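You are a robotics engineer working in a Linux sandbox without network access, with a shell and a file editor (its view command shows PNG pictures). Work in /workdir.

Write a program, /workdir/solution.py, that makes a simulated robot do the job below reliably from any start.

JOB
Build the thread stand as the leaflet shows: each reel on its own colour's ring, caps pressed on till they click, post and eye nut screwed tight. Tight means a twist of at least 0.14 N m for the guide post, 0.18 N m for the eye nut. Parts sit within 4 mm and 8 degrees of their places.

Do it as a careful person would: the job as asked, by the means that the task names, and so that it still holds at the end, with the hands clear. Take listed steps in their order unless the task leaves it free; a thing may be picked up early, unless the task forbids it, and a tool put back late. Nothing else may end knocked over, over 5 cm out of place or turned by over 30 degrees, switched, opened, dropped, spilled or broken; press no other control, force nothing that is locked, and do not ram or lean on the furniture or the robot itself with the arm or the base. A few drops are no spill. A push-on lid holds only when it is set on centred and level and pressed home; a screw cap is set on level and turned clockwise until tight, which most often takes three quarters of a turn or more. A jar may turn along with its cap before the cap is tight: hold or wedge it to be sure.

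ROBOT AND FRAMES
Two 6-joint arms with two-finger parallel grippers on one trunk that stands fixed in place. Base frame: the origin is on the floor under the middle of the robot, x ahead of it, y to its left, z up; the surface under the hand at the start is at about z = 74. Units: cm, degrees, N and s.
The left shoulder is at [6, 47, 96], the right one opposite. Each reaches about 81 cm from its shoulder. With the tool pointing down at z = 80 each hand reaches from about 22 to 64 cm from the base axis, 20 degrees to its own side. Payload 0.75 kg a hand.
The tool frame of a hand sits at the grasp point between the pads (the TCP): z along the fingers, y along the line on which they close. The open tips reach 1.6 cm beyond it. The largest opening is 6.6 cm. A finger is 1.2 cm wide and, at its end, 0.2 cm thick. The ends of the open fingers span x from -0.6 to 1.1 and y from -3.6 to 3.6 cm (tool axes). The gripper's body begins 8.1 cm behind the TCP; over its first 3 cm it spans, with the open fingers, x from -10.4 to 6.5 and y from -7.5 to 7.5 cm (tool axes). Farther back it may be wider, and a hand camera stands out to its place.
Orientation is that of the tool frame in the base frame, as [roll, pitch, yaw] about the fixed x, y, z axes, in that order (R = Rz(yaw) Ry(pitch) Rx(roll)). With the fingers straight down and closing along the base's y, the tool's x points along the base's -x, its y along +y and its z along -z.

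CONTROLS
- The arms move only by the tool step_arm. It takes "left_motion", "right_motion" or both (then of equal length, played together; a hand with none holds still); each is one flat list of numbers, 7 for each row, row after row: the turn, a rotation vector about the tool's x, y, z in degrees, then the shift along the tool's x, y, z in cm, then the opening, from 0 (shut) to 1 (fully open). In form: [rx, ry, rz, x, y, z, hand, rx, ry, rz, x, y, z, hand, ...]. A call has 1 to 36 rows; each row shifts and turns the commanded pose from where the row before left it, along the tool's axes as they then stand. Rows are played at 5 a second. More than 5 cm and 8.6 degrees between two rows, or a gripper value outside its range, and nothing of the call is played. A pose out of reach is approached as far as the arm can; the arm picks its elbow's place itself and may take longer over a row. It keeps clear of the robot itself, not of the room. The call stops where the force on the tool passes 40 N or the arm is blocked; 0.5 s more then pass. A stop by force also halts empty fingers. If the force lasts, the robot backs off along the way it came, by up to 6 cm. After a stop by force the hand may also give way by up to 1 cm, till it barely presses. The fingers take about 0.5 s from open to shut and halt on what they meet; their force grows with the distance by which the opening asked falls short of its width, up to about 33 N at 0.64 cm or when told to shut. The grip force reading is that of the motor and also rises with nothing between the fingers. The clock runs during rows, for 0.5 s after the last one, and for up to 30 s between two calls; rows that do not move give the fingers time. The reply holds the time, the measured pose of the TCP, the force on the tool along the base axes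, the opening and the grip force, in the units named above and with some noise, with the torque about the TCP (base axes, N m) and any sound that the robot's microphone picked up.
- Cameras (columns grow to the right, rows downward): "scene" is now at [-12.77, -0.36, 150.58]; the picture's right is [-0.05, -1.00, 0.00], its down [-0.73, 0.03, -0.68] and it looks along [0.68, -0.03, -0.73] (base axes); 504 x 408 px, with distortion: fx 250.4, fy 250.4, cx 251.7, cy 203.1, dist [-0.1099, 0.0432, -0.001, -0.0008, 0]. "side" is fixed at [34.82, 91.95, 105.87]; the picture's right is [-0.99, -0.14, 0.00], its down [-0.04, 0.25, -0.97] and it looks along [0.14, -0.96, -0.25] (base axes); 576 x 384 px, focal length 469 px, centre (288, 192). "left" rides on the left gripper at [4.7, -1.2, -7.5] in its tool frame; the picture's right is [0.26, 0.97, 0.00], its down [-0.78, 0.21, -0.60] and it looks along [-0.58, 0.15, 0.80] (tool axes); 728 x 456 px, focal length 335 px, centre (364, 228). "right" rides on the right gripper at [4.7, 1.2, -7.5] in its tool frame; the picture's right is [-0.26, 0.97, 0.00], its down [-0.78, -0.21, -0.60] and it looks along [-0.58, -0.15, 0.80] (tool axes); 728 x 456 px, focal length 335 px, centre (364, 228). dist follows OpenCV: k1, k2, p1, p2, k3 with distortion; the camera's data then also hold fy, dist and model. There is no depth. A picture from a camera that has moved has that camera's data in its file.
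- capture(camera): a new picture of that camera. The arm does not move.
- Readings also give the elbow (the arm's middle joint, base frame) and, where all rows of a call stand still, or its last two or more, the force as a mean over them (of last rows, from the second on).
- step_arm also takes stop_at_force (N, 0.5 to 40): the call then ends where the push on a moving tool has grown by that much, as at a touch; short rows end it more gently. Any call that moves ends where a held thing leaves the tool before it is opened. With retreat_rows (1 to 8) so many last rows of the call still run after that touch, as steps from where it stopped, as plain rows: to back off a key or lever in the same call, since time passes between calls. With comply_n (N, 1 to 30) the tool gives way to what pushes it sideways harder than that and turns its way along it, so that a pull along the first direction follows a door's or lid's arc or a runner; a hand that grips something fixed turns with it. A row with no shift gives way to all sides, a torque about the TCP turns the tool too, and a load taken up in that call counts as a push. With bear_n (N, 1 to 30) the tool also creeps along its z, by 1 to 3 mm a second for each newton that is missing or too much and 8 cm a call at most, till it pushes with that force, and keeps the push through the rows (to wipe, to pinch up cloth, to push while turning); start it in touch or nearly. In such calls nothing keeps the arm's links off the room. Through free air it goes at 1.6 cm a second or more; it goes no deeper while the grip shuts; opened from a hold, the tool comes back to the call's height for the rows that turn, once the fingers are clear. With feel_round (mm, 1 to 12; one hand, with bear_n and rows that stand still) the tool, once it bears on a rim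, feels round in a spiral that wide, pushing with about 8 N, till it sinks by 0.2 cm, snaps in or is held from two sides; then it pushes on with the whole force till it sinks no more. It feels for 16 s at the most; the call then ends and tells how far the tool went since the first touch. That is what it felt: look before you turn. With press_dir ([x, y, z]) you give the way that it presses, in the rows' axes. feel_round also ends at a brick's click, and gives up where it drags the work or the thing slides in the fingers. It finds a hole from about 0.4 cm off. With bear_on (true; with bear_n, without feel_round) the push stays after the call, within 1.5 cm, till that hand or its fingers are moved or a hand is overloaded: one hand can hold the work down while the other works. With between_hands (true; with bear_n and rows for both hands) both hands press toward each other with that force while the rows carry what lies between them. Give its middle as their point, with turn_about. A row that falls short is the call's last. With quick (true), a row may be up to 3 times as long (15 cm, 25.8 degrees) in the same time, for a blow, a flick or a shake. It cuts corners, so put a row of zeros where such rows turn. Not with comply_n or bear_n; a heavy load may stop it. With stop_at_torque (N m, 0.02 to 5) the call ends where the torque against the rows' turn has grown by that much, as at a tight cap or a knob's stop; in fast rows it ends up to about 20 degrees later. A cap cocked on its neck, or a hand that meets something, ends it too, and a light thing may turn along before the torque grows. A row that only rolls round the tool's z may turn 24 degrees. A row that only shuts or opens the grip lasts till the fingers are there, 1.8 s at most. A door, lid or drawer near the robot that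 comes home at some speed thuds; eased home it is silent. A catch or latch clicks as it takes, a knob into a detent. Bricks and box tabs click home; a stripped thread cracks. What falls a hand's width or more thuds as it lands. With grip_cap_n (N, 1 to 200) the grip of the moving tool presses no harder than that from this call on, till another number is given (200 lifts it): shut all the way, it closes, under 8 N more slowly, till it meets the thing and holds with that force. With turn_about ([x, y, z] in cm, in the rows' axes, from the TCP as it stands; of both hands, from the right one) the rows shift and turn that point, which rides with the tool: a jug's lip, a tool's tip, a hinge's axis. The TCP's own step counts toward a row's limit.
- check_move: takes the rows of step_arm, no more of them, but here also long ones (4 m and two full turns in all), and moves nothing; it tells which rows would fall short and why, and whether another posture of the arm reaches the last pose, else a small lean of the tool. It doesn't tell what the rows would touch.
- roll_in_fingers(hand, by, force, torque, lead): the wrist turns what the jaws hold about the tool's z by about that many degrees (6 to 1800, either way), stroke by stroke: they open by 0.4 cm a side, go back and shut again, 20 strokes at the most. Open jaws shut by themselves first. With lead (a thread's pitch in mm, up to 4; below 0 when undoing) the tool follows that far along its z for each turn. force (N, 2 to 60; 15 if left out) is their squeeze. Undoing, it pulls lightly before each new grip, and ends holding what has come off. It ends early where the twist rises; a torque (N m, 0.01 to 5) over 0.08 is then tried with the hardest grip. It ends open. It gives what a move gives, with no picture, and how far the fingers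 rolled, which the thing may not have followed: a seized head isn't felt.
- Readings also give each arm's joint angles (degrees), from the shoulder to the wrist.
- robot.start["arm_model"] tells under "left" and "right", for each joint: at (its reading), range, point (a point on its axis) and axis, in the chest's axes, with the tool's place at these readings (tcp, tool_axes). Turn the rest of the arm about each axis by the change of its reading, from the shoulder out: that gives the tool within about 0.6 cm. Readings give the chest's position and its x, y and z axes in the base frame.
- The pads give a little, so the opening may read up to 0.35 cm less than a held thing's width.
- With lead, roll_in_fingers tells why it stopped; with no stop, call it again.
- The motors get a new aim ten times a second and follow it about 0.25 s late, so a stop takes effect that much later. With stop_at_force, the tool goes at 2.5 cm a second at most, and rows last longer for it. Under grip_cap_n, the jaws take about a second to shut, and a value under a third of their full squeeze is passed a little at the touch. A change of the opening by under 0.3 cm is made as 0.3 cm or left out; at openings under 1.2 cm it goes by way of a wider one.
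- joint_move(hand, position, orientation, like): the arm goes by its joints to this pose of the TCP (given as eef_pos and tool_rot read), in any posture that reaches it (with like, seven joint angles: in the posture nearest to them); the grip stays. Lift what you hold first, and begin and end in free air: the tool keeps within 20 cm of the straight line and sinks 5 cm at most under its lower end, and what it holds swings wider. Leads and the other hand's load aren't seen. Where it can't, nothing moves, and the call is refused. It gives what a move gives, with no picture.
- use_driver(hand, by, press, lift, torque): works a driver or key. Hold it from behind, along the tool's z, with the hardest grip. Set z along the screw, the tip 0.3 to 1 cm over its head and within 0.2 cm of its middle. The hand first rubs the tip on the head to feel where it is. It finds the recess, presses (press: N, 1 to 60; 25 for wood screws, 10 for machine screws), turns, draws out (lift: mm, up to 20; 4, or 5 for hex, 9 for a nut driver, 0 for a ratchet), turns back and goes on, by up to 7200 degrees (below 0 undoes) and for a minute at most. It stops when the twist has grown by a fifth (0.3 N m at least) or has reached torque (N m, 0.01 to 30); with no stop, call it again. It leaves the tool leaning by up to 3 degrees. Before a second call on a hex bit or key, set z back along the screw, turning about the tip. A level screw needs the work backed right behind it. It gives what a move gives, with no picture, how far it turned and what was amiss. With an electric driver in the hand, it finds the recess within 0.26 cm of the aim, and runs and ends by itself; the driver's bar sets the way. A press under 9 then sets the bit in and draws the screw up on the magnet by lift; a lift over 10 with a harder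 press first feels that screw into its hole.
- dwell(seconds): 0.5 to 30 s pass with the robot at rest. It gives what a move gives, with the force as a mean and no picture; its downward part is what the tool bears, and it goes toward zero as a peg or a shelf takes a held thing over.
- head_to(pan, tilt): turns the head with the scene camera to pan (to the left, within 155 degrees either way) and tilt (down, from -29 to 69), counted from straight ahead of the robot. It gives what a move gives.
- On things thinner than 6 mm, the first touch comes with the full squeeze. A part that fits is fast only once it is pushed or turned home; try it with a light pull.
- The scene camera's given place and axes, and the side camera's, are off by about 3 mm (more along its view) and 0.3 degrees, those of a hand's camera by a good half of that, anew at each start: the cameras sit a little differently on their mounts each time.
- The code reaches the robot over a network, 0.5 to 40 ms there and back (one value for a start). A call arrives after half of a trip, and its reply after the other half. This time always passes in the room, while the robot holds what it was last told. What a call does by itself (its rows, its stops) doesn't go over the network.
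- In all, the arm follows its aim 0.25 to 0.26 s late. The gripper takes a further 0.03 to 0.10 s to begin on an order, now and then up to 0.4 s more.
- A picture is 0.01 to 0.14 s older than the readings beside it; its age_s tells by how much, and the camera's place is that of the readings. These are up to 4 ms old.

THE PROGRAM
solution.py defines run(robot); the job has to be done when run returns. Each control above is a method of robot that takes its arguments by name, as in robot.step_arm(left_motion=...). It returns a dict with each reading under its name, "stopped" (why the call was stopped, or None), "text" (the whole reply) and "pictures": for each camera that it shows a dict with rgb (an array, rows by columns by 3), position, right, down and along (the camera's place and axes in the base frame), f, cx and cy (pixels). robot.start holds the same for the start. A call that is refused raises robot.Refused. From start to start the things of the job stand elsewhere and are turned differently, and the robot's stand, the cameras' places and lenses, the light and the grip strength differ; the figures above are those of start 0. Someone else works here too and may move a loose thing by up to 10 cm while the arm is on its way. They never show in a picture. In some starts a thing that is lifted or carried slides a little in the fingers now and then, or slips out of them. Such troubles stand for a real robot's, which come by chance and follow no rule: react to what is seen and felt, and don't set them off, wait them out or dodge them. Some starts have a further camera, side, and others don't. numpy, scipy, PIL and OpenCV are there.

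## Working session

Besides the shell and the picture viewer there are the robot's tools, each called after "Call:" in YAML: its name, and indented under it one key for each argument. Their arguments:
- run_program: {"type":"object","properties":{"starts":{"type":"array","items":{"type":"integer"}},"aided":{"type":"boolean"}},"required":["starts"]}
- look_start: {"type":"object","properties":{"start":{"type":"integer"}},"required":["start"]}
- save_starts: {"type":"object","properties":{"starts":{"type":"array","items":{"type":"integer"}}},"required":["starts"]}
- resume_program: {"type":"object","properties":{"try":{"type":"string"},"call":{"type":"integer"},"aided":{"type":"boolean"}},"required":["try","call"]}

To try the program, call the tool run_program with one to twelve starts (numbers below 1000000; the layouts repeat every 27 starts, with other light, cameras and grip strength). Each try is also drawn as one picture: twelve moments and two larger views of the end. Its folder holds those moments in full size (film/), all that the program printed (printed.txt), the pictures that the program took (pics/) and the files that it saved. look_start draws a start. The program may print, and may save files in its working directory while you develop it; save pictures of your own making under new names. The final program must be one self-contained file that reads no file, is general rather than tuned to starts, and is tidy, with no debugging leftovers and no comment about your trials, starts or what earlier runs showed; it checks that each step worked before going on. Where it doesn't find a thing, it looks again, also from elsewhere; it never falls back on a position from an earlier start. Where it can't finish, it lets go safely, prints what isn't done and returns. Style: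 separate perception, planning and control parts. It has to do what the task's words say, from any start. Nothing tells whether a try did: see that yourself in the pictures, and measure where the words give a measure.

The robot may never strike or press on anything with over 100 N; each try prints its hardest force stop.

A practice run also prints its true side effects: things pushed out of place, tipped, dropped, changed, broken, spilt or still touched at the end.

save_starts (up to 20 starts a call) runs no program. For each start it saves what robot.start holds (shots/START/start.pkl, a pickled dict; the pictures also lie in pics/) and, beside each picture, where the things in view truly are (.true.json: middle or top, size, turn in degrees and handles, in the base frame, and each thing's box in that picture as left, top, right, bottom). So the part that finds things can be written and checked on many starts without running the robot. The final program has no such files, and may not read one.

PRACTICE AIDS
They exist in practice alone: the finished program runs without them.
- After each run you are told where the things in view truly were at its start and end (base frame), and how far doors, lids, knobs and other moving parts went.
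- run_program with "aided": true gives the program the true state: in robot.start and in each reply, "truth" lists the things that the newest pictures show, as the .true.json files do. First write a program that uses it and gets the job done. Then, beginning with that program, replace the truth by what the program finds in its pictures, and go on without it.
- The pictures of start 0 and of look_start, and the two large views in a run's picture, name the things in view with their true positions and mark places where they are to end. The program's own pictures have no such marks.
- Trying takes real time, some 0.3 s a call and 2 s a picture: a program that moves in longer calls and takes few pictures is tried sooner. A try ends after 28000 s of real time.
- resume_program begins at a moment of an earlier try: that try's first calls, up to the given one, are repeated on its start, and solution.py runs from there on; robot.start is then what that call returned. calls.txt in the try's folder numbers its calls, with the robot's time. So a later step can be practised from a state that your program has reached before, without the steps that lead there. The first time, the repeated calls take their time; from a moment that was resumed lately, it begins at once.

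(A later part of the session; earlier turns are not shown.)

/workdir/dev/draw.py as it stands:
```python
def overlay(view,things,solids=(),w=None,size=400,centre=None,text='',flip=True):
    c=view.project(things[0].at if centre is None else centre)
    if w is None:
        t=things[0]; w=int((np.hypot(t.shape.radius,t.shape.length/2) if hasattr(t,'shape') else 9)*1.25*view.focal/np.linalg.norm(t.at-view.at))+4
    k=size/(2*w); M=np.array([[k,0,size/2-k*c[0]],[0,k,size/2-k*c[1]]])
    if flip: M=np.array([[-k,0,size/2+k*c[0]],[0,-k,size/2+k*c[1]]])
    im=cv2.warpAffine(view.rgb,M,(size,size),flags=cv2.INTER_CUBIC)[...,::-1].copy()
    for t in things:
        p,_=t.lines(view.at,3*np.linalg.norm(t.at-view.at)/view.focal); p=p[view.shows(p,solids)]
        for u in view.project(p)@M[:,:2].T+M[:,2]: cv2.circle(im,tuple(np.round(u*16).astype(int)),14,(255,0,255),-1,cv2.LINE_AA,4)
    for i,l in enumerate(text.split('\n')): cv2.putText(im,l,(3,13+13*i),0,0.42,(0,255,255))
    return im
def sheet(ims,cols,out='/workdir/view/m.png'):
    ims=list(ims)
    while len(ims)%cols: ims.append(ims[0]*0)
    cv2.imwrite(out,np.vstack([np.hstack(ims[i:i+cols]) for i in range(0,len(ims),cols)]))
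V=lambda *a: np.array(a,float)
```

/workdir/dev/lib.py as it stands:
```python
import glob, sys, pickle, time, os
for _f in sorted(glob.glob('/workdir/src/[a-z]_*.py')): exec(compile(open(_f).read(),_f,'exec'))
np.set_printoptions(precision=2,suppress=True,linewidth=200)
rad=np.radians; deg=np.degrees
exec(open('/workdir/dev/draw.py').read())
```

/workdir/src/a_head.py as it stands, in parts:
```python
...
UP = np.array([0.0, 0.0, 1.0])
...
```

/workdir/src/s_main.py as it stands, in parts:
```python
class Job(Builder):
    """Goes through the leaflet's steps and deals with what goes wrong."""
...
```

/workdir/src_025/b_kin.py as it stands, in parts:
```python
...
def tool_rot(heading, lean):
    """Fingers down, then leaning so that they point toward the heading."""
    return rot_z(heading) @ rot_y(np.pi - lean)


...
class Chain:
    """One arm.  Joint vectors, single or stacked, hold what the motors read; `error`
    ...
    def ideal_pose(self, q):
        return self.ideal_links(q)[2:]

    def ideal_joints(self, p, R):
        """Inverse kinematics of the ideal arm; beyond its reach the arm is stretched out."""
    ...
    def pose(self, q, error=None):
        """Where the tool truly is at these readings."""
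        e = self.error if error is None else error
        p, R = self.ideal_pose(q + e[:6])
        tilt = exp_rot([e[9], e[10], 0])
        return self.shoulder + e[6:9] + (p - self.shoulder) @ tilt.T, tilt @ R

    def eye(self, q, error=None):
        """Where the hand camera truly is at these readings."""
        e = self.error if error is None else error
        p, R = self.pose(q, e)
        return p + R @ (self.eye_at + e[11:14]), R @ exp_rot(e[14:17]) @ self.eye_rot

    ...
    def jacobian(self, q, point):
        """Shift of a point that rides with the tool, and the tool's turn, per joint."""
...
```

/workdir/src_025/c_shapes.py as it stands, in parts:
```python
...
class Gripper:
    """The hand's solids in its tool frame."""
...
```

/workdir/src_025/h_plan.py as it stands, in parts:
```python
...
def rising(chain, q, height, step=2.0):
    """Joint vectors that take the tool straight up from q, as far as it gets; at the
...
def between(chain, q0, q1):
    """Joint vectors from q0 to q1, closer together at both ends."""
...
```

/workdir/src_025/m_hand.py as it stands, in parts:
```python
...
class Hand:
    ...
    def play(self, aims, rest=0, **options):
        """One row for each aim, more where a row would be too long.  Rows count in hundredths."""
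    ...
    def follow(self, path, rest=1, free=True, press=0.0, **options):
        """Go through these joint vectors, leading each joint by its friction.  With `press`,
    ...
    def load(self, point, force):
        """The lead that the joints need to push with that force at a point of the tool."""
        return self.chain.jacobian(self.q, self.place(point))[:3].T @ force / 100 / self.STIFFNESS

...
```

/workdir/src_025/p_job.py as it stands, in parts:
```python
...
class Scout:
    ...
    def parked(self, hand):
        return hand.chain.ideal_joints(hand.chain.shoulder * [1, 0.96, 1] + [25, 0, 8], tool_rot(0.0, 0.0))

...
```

View /workdir/view/s2029.png

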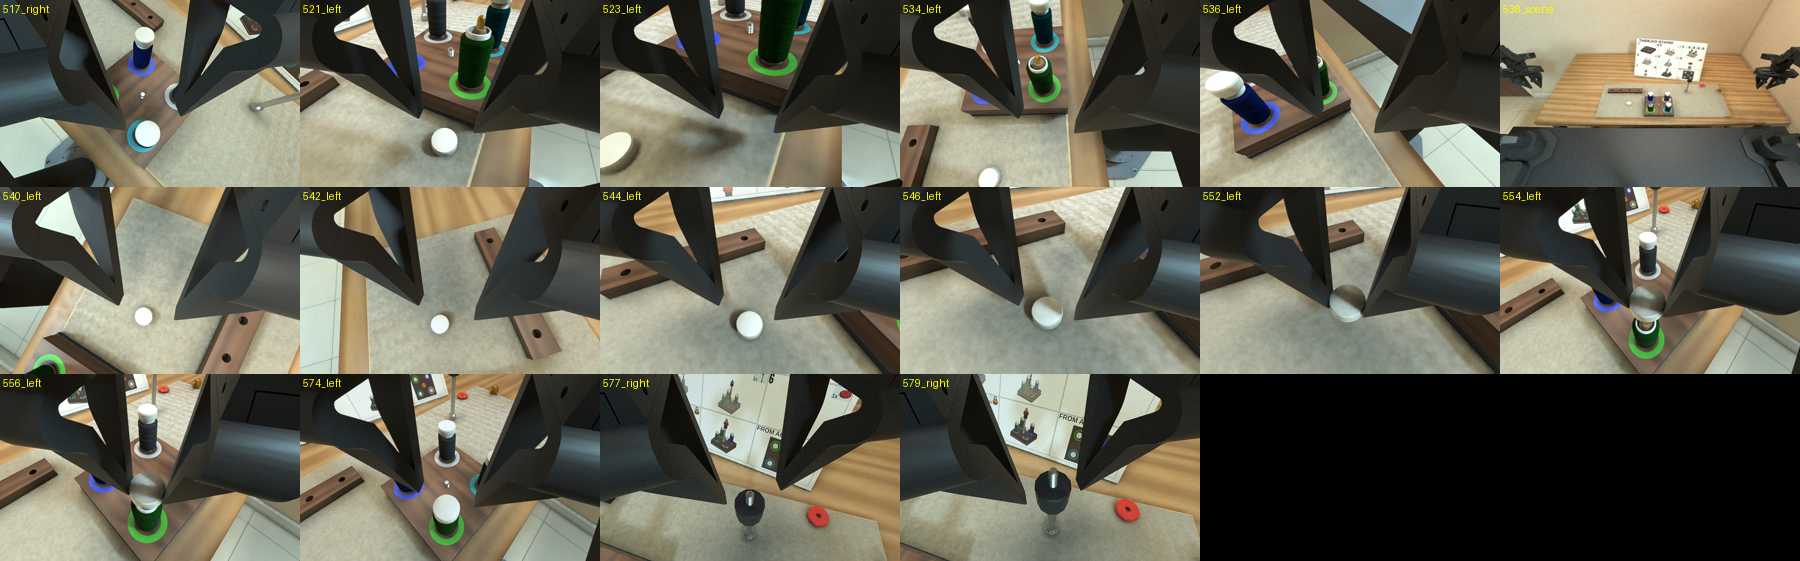

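View /workdir/view/s2031.png

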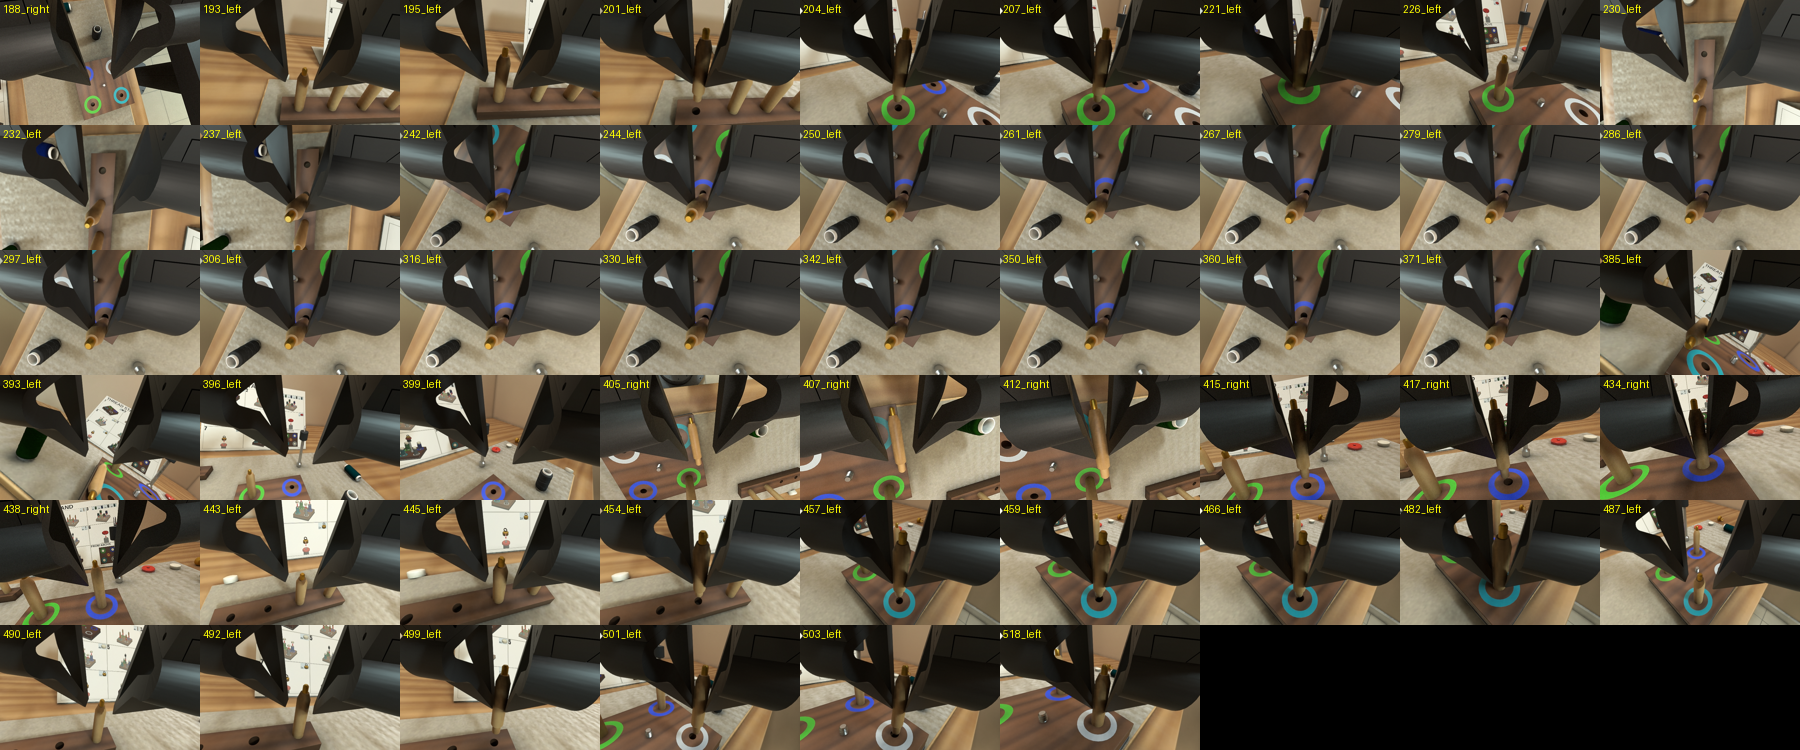

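```bash
cd /workdir; grep -l UNDO runs/*/log.txt | head -20; for f in $(grep -l UNDO runs/*/log.txt | tail -4); do echo == $f; grep -h "TIGHTEN\|UNDO" $f | tail -3 | cut -c1-520; done
```

```text
runs/021_start271/log.txt
runs/021_start280/log.txt
runs/021_start291/log.txt
runs/021_start299/log.txt
runs/021_start319/log.txt
== runs/021_start280/log.txt
    TIGHTEN idle 0.12 0.29/28 *0.26/28 0.25/28 0.25/28 0.16/28 0.19/28 0.10/28 0.18/28 0.26/28 *0.23/27 0.37/27 *0.31/27 0.38/25 *0.30/25 0.33/25 *0.27/24 0.30/24 peak 0.19 grip 25
 *0.09    TIGHTEN idle 0.09 0.25/24 *0.23/24 0.08/24 0.13/24 0.20/24 0.12/24 0.24/24 *0.22/24 0.33/24 *0.30/24 0.42/23 *0.34/23 0.32/23 0.30/23 0.26/23 0.22/23 peak 0.26 grip 25
UNDO *-0.09/23 -0.26/23 -0.22/23 -0.21/23 -0.23/23 -0.20/23 -0.23/23 -0.21/23 -0.16/23 -0.21/23 -0.23/23 -0.13/23 -0.15/23 -0.12/23 -0.15/23 -0.22/24 -0.30/24 -0.33/24 -0.33/24 -0.31/25 -0.36/24 -0.30/25 -0.28/25 -0.28/25 -0.23/25 -0.22/25 -0.18/26 -0.15/25Traceback (most recent call last):
== runs/021_start291/log.txt
    TIGHTEN idle 0.10 0.29/11 *0.28/11 0.28/9 0.32/6 *0.31/6 0.30/3 0.35/1 *0.34/1 peak 0.24 grip 32
    TIGHTEN idle 0.09 0.23/60 *0.21/60 0.28/57 *0.23/57 0.36/54 *0.28/54 0.36/52 *0.30/52 0.41/50 *0.35/50 0.43/48 *0.36/48 0.48/46 *0.42/46 peak 0.33 grip 32
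UNDO *-0.07/46 -0.31/46 -0.34/46 -0.31/46 -0.30/46 -0.32/48 -0.33/48 -0.29/47 -0.30/47 -0.31/47 -0.31/47 -0.33/48 -0.31/48 -0.27/48 -0.25/48 -0.27/49 -0.23/48 -0.22/49 -0.20/48 -0.19/49 -0.16/49 -0.11/49 -0.12/48 -0.13/49 -0.07/49 -0.08/49 -0.08/48 -0.10/49 -0.08/49 -0.10/49 -0.10/48 -0.10/49 -0.12/49 -0.09/49 -0.13/49 -0.10/49 -0.09/49
== runs/021_start299/log.txt
    TIGHTEN idle 0.09 0.32/61 *0.25/61 0.37/59 *0.29/59 0.35/57 *0.30/57 0.36/57 *0.30/56 0.34/56 *0.28/56 0.33/56 *0.27/56 0.29/56 0.24/56 0.18/56 0.17/56 0.15/56 0.25/56 peak 0.21 grip 25
 *0.06    TIGHTEN idle 0.08 0.45/55 *0.35/55 0.35/55 0.33/55 0.25/55 0.27/55 0.25/55 0.14/55 -0.01/55 0.23/55 0.33/54 0.40/54 *0.33/54 0.40/54 *0.36/54 peak 0.28 grip 25
UNDO *-0.08/54 -0.16/54 -0.13/54 -0.14/54 -0.14/54 -0.25/54 -0.22/54 -0.28/54 -0.26/54 -0.30/55 -0.27/55 -0.34/55 -0.33/54 -0.34/55 -0.35/55 -0.28/56 -0.32/55 -0.28/55 -0.27/56 -0.23/56 -0.19/56 -0.19/55 -0.14/56 -0.10/56 -0.11/56 -0.09/56 -0.10/56 -0.09/56 -0.08/56 -0.11/56 -0.12/57 -0.09/57 -0.06/56 -0.07/56 -0.10/57 -0.11/56 -0.09/56
== runs/021_start319/log.txt
    TIGHTEN idle 0.10 0.27/13 *0.21/13 0.29/10 *0.23/10 0.34/8 *0.27/8 0.41/5 *0.33/5 0.38/4 *0.29/4 0.36/3 *0.29/3 0.19/3 0.30/3 0.24/3 0.21/3 0.12/3 0.14/3 peak 0.23 grip 25
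 *0.09    TIGHTEN idle 0.09 0.26/3 *0.23/3 0.20/3 0.15/3 0.13/3 0.19/3 0.25/2 *0.22/2 0.39/2 *0.32/2 0.39/2 *0.32/2 0.38/2 *0.33/1 0.36/1 *0.30/1 0.33/0 0.19/0 peak 0.24 grip 25
UNDO *-0.09/0 -0.20/0 -0.20/0 -0.26/0 -0.19/1 -0.19/1 -0.19/1 -0.14/1 -0.09/1 -0.20/1 -0.12/1 -0.13/1 -0.08/1 -0.15/1 -0.18/1 -0.24/1 -0.37/1 -0.34/1 -0.33/1 -0.30/2 -0.32/2 -0.33/2 -0.28/2 -0.24/2 -0.21/3 -0.22/2 -0.21/3 -0.17/2 -0.16/3 -0.08/3 -0.12/3 -0.14/3 -0.14/3 -0.08/3 -0.11/3 -0.09/3 -0.11/3
```

```bash
cd /workdir; cp solution.py final_025.py; cat > solution.py <<'E'
exec(open('/workdir/dev/lib.py').read())
def run(robot):
    job=Job(robot)
    for hand in job.hands:
        up=rising(hand.chain,hand.goal,max(0.0,106-hand.pose()[0][2])); hand.opening=Gripper.WIDEST
        hand.follow(np.vstack([up,between(hand.chain,up[-1],job.parked(hand))]))
    h=job.hands[1]; home=job.parked(h)
    def band(q,j):
        h.play(between(h.chain,h.aim,q),1); out={1:[],-1:[]}; e=np.eye(6)[j]
        for way in (1,-1,1,-1):
            h.play(np.linspace(h.aim,q-way*np.radians(8)*e,4)[1:],1)
            for a in (-3,0,3):
                h.play(np.linspace(h.aim,q+way*np.radians(a)*e,4)[1:],2); out[way].append(np.degrees(h.aim-h.q)[j])
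        p,R=h.chain.ideal_pose(q); ax=h.chain.jacobian(q,p)[3:,j]
        print('joint',j+1,'lever %.2f'%(np.cross(R[:,2],-UP)@ax),'half band %.3f'%((np.mean(out[1])-np.mean(out[-1]))/2),'sag %.2f'%((np.mean(out[1])+np.mean(out[-1]))/2),'sd %.2f'%np.std(out[1]))
    for roll in (0,30,60,85):
        q=home.copy(); q[3]=np.radians(roll)
        assert h.chain.ideal_pose(q)[0][1]>-47
        band(q,3)
    for bend in (0,-30,-60):
        q=home.copy(); q[4]+=np.radians(bend); band(q,4)
    band(home,5)
E
OMP_NUM_THREADS=1 python - <<'E'
exec(open('/workdir/dev/lib.py').read())
import pickle
s=pickle.load(open('/workdir/shots/0/start.pkl','rb')); c=Chain(s,'right')
home=c.ideal_joints(c.shoulder*[1,0.96,1]+[25,0,8],tool_rot(0.,0.)); print(np.degrees(home).round())
for j,d in ((3,93),(3,-8),(4,-68),(4,8)):
    q=home.copy(); q[j]+=np.radians(d); print(j,d,c.ideal_pose(q)[0].round(),c.ideal_pose(q)[1][:,2].round(2))
E
```

```text
[  4. -20. 115.  -0.  86.   4.]
3 93 [ 31. -25. 125.] [0.   1.   0.05]
3 -8 [ 31. -48. 104.] [ 0.01 -0.14 -0.99]
4 -68 [ 49. -44. 116.] [ 0.92  0.07 -0.37]
4 8 [ 28. -45. 104.] [-0.14 -0.01 -0.99]
```

Call:
run_program:
  starts: [0,1]
  aided: true

```text
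start 0: the program ran to its end; ended at 220 s after 138 calls; force stops 0; side effects: none; picture: runs/026_start0/film.png
truly, at the start (base frame, cm): thread stand base middle [47.5, 2.5, 77.2], turned -90.0 degrees; spindle middle [51.5, 31.5, 79.4], turned -90.0 degrees; teal silk reel middle [40.9, -11.1, 76.5], turned -2.0 degrees; spindle middle [51.5, 26.5, 79.4], turned -90.0 degrees; silver silk reel middle [55.5, 31.4, 76.5], turned -2.0 degrees; spindle middle [51.5, 21.5, 79.4], turned -90.0 degrees; blue silk reel middle [38.4, 36.9, 76.5], turned 69.0 degrees; spindle middle [51.5, 16.5, 79.4], turned -90.0 degrees; green silk reel middle [31.0, -12.7, 76.5], turned -3.0 degrees; tension disc middle [55.4, -21.7, 75.5], turned -169.0 degrees; reel cap middle [46.6, 24.1, 75.7], turned 33.0 degrees; reel cap middle [38.1, 41.8, 74.6], turned -128.0 degrees; reel cap middle [57.9, -26.7, 75.7], turned 164.0 degrees; reel cap middle [46.2, -25.9, 75.7], turned 78.0 degrees; guide post middle [51.5, -11.5, 82.7], turned -90.0 degrees; eye nut middle [51.9, -31.7, 76.4], turned -133.0 degrees
truly, at the end (base frame, cm): thread stand base middle [47.5, 2.5, 77.2], turned -90.0 degrees; spindle middle [51.5, 31.5, 79.4], turned -90.0 degrees; teal silk reel middle [40.9, -11.1, 76.5], turned -2.0 degrees; spindle middle [51.5, 26.5, 79.4], turned -90.0 degrees; silver silk reel middle [55.5, 31.4, 76.5], turned -2.0 degrees; spindle middle [51.5, 21.5, 79.4], turned -90.0 degrees; blue silk reel middle [38.4, 36.9, 76.5], turned 69.0 degrees; spindle middle [51.5, 16.5, 79.4], turned -90.0 degrees; green silk reel middle [31.0, -12.7, 76.5], turned -3.0 degrees; tension disc middle [55.4, -21.7, 75.5], turned -169.0 degrees; reel cap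 middle [46.6, 24.1, 75.7], turned 33.0 degrees; reel cap middle [38.1, 41.8, 74.6], turned -128.0 degrees; reel cap middle [57.9, -26.7, 75.7], turned 164.0 degrees; reel cap middle [46.2, -25.9, 75.7], turned 78.0 degrees; guide post middle [51.5, -11.5, 82.7], turned -90.0 degrees; eye nut middle [51.9, -31.7, 76.4], turned -133.0 degrees
joint 4 lever -0.00 half band 0.062 sag -0.91 sd 0.12
joint 4 lever -0.50 half band 0.116 sag -0.76 sd 0.08
joint 4 lever -0.86 half band 0.210 sag -0.52 sd 0.12
joint 4 lever -0.99 half band 0.187 sag -0.46 sd 0.12
joint 5 lever 0.00 half band 0.109 sag 0.30 sd 0.05
joint 5 lever 0.50 half band 0.224 sag 0.20 sd 0.15
joint 5 lever 0.87 half band 0.222 sag 0.01 sd 0.22
joint 6 lever 0.00 half band 0.305 sag 0.54 sd 0.14

start 1: the program ran to its end; ended at 216 s after 138 calls; force stops 0; side effects: none; picture: runs/026_start1/film.png
truly, at the start (base frame, cm): thread stand base middle [48.1, -6.3, 77.2], turned -175.0 degrees; spindle middle [51.5, 21.5, 79.4], turned -90.0 degrees; teal silk reel middle [36.6, -24.5, 76.5], turned 1.0 degrees; spindle middle [51.5, 16.5, 79.4], turned -90.0 degrees; silver silk reel middle [45.5, 15.5, 76.5], turned 1.0 degrees; spindle middle [51.5, 11.5, 79.4], turned -90.0 degrees; blue silk reel middle [33.6, 35.3, 75.4], turned -86.0 degrees; spindle middle [51.5, 6.5, 79.4], turned -90.0 degrees; green silk reel middle [66.9, -30.9, 75.4], turned -147.0 degrees; tension disc middle [57.3, -24.2, 75.5], turned 177.0 degrees; reel cap middle [42.5, 8.3, 75.7], turned -78.0 degrees; reel cap middle [49.0, 30.8, 74.6], turned -51.0 degrees; reel cap middle [47.1, -24.7, 75.7], turned -64.0 degrees; reel cap middle [53.6, -38.0, 75.7], turned 57.0 degrees; guide post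 middle [51.5, -21.5, 82.7], turned -90.0 degrees; eye nut middle [46.7, -41.1, 76.4], turned 22.0 degrees
truly, at the end (base frame, cm): thread stand base middle [48.1, -6.3, 77.2], turned -175.0 degrees; spindle middle [51.5, 21.5, 79.4], turned -90.0 degrees; teal silk reel middle [36.6, -24.5, 76.5], turned 1.0 degrees; spindle middle [51.5, 16.5, 79.4], turned -90.0 degrees; silver silk reel middle [45.5, 15.5, 76.5], turned 1.0 degrees; spindle middle [51.5, 11.5, 79.4], turned -90.0 degrees; blue silk reel middle [33.6, 35.3, 75.4], turned -86.0 degrees; spindle middle [51.5, 6.5, 79.4], turned -90.0 degrees; green silk reel middle [66.9, -30.9, 75.4], turned -147.0 degrees; tension disc middle [57.3, -24.2, 75.5], turned 177.0 degrees; reel cap middle [42.5, 8.3, 75.7], turned -78.0 degrees; reel cap middle [49.0, 30.8, 74.6], turned -51.0 degrees; reel cap middle [47.1, -24.7, 75.7], turned -64.0 degrees; reel cap middle [53.6, -38.0, 75.7], turned 57.0 degrees; guide post middle [51.5, -21.5, 82.7], turned -90.0 degrees; eye nut middle [46.7, -41.1, 76.4], turned 22.0 degrees
joint 4 lever -0.00 half band 0.099 sag -0.34 sd 0.03
joint 4 lever -0.50 half band 0.130 sag -0.10 sd 0.13
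joint 4 lever -0.86 half band 0.239 sag 0.05 sd 0.11
joint 4 lever -0.99 half band 0.214 sag 0.12 sd 0.10
joint 5 lever 0.00 half band 0.119 sag 0.19 sd 0.09
joint 5 lever 0.50 half band 0.160 sag 0.11 sd 0.19
joint 5 lever 0.87 half band 0.153 sag 0.00 sd 0.24
joint 6 lever 0.00 half band 0.448 sag 0.40 sd 0.13
```

```bash
cd /workdir; mv final_025.py solution.py; cmp solution.py runs/025_start2051/solution.py && echo "identical to the tested file"; python -m py_compile solution.py && echo compiles; grep -nE "open\(|exec\(|pickle|truth|/workdir|TODO|imwrite|\.save\(" solution.py || echo "no file access, no aids"; grep -n "print(" solution.py; head -30 solution.py; tail -28 solution.py
```

```text
identical to the tested file
compiles
no file access, no aids
2524:                print(f"Setback: {trouble}.")
2550:        print(f"Giving up: {trouble}.")
2552:        print("Not done: the whole stand.")
2557:        print(f"The hands aren't clear: {trouble}.")
2561:        print(f"Not done: {', '.join(undone)}.")
2563:        print(f"The thread stand is built; screwed {' and '.join(twists)}.")
"""Builds the thread stand with a two-armed robot.

Units are cm, radians (degrees where named so) and newtons.  The file has five
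parts: kinematics, shapes, perception, planning and control; the job is at the end.
"""
import collections
import copy
import functools
import itertools
import math

import cv2
import numpy as np
from numpy.lib.stride_tricks import sliding_window_view
from scipy.optimize import least_squares
from scipy.spatial import ConvexHull
from scipy.spatial.transform import Rotation

UP = np.array([0.0, 0.0, 1.0])
SIDES = ("left", "right")


class Trouble(Exception):
    """A step didn't work."""


MISHAPS = (Trouble, ValueError, IndexError)     # the last two come of a fit or a plan with nothing to work on


# =============================================================================
        """Set down what is still held, and take the hands away."""
        hand = self.laden()
        if hand:
            q, rest = Relay(self.chains, self.bench, hand.held).then(hand.chain, hand.held)
            self.set_down(hand, rest, q)
        self.park(*self.hands)
        return True


def run(robot):
    job = Job(robot)
    try:
        job.build()
    except MISHAPS as trouble:
        print(f"Giving up: {trouble}.")
    if job.bench is None:
        print("Not done: the whole stand.")
        return
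    try:
        job.persist(job.leave, until=np.inf)
    except MISHAPS as trouble:
        print(f"The hands aren't clear: {trouble}.")
    undone = [str(seat) for seat in job.bench.seats if not seat.done]
    twists = [f"the {seat} to {max(seat.twists):.2f} N m" for seat in job.bench.seats if seat.twists]
    if undone:
        print(f"Not done: {', '.join(undone)}.")
    else:
        print(f"The thread stand is built; screwed {' and '.join(twists)}.")
```

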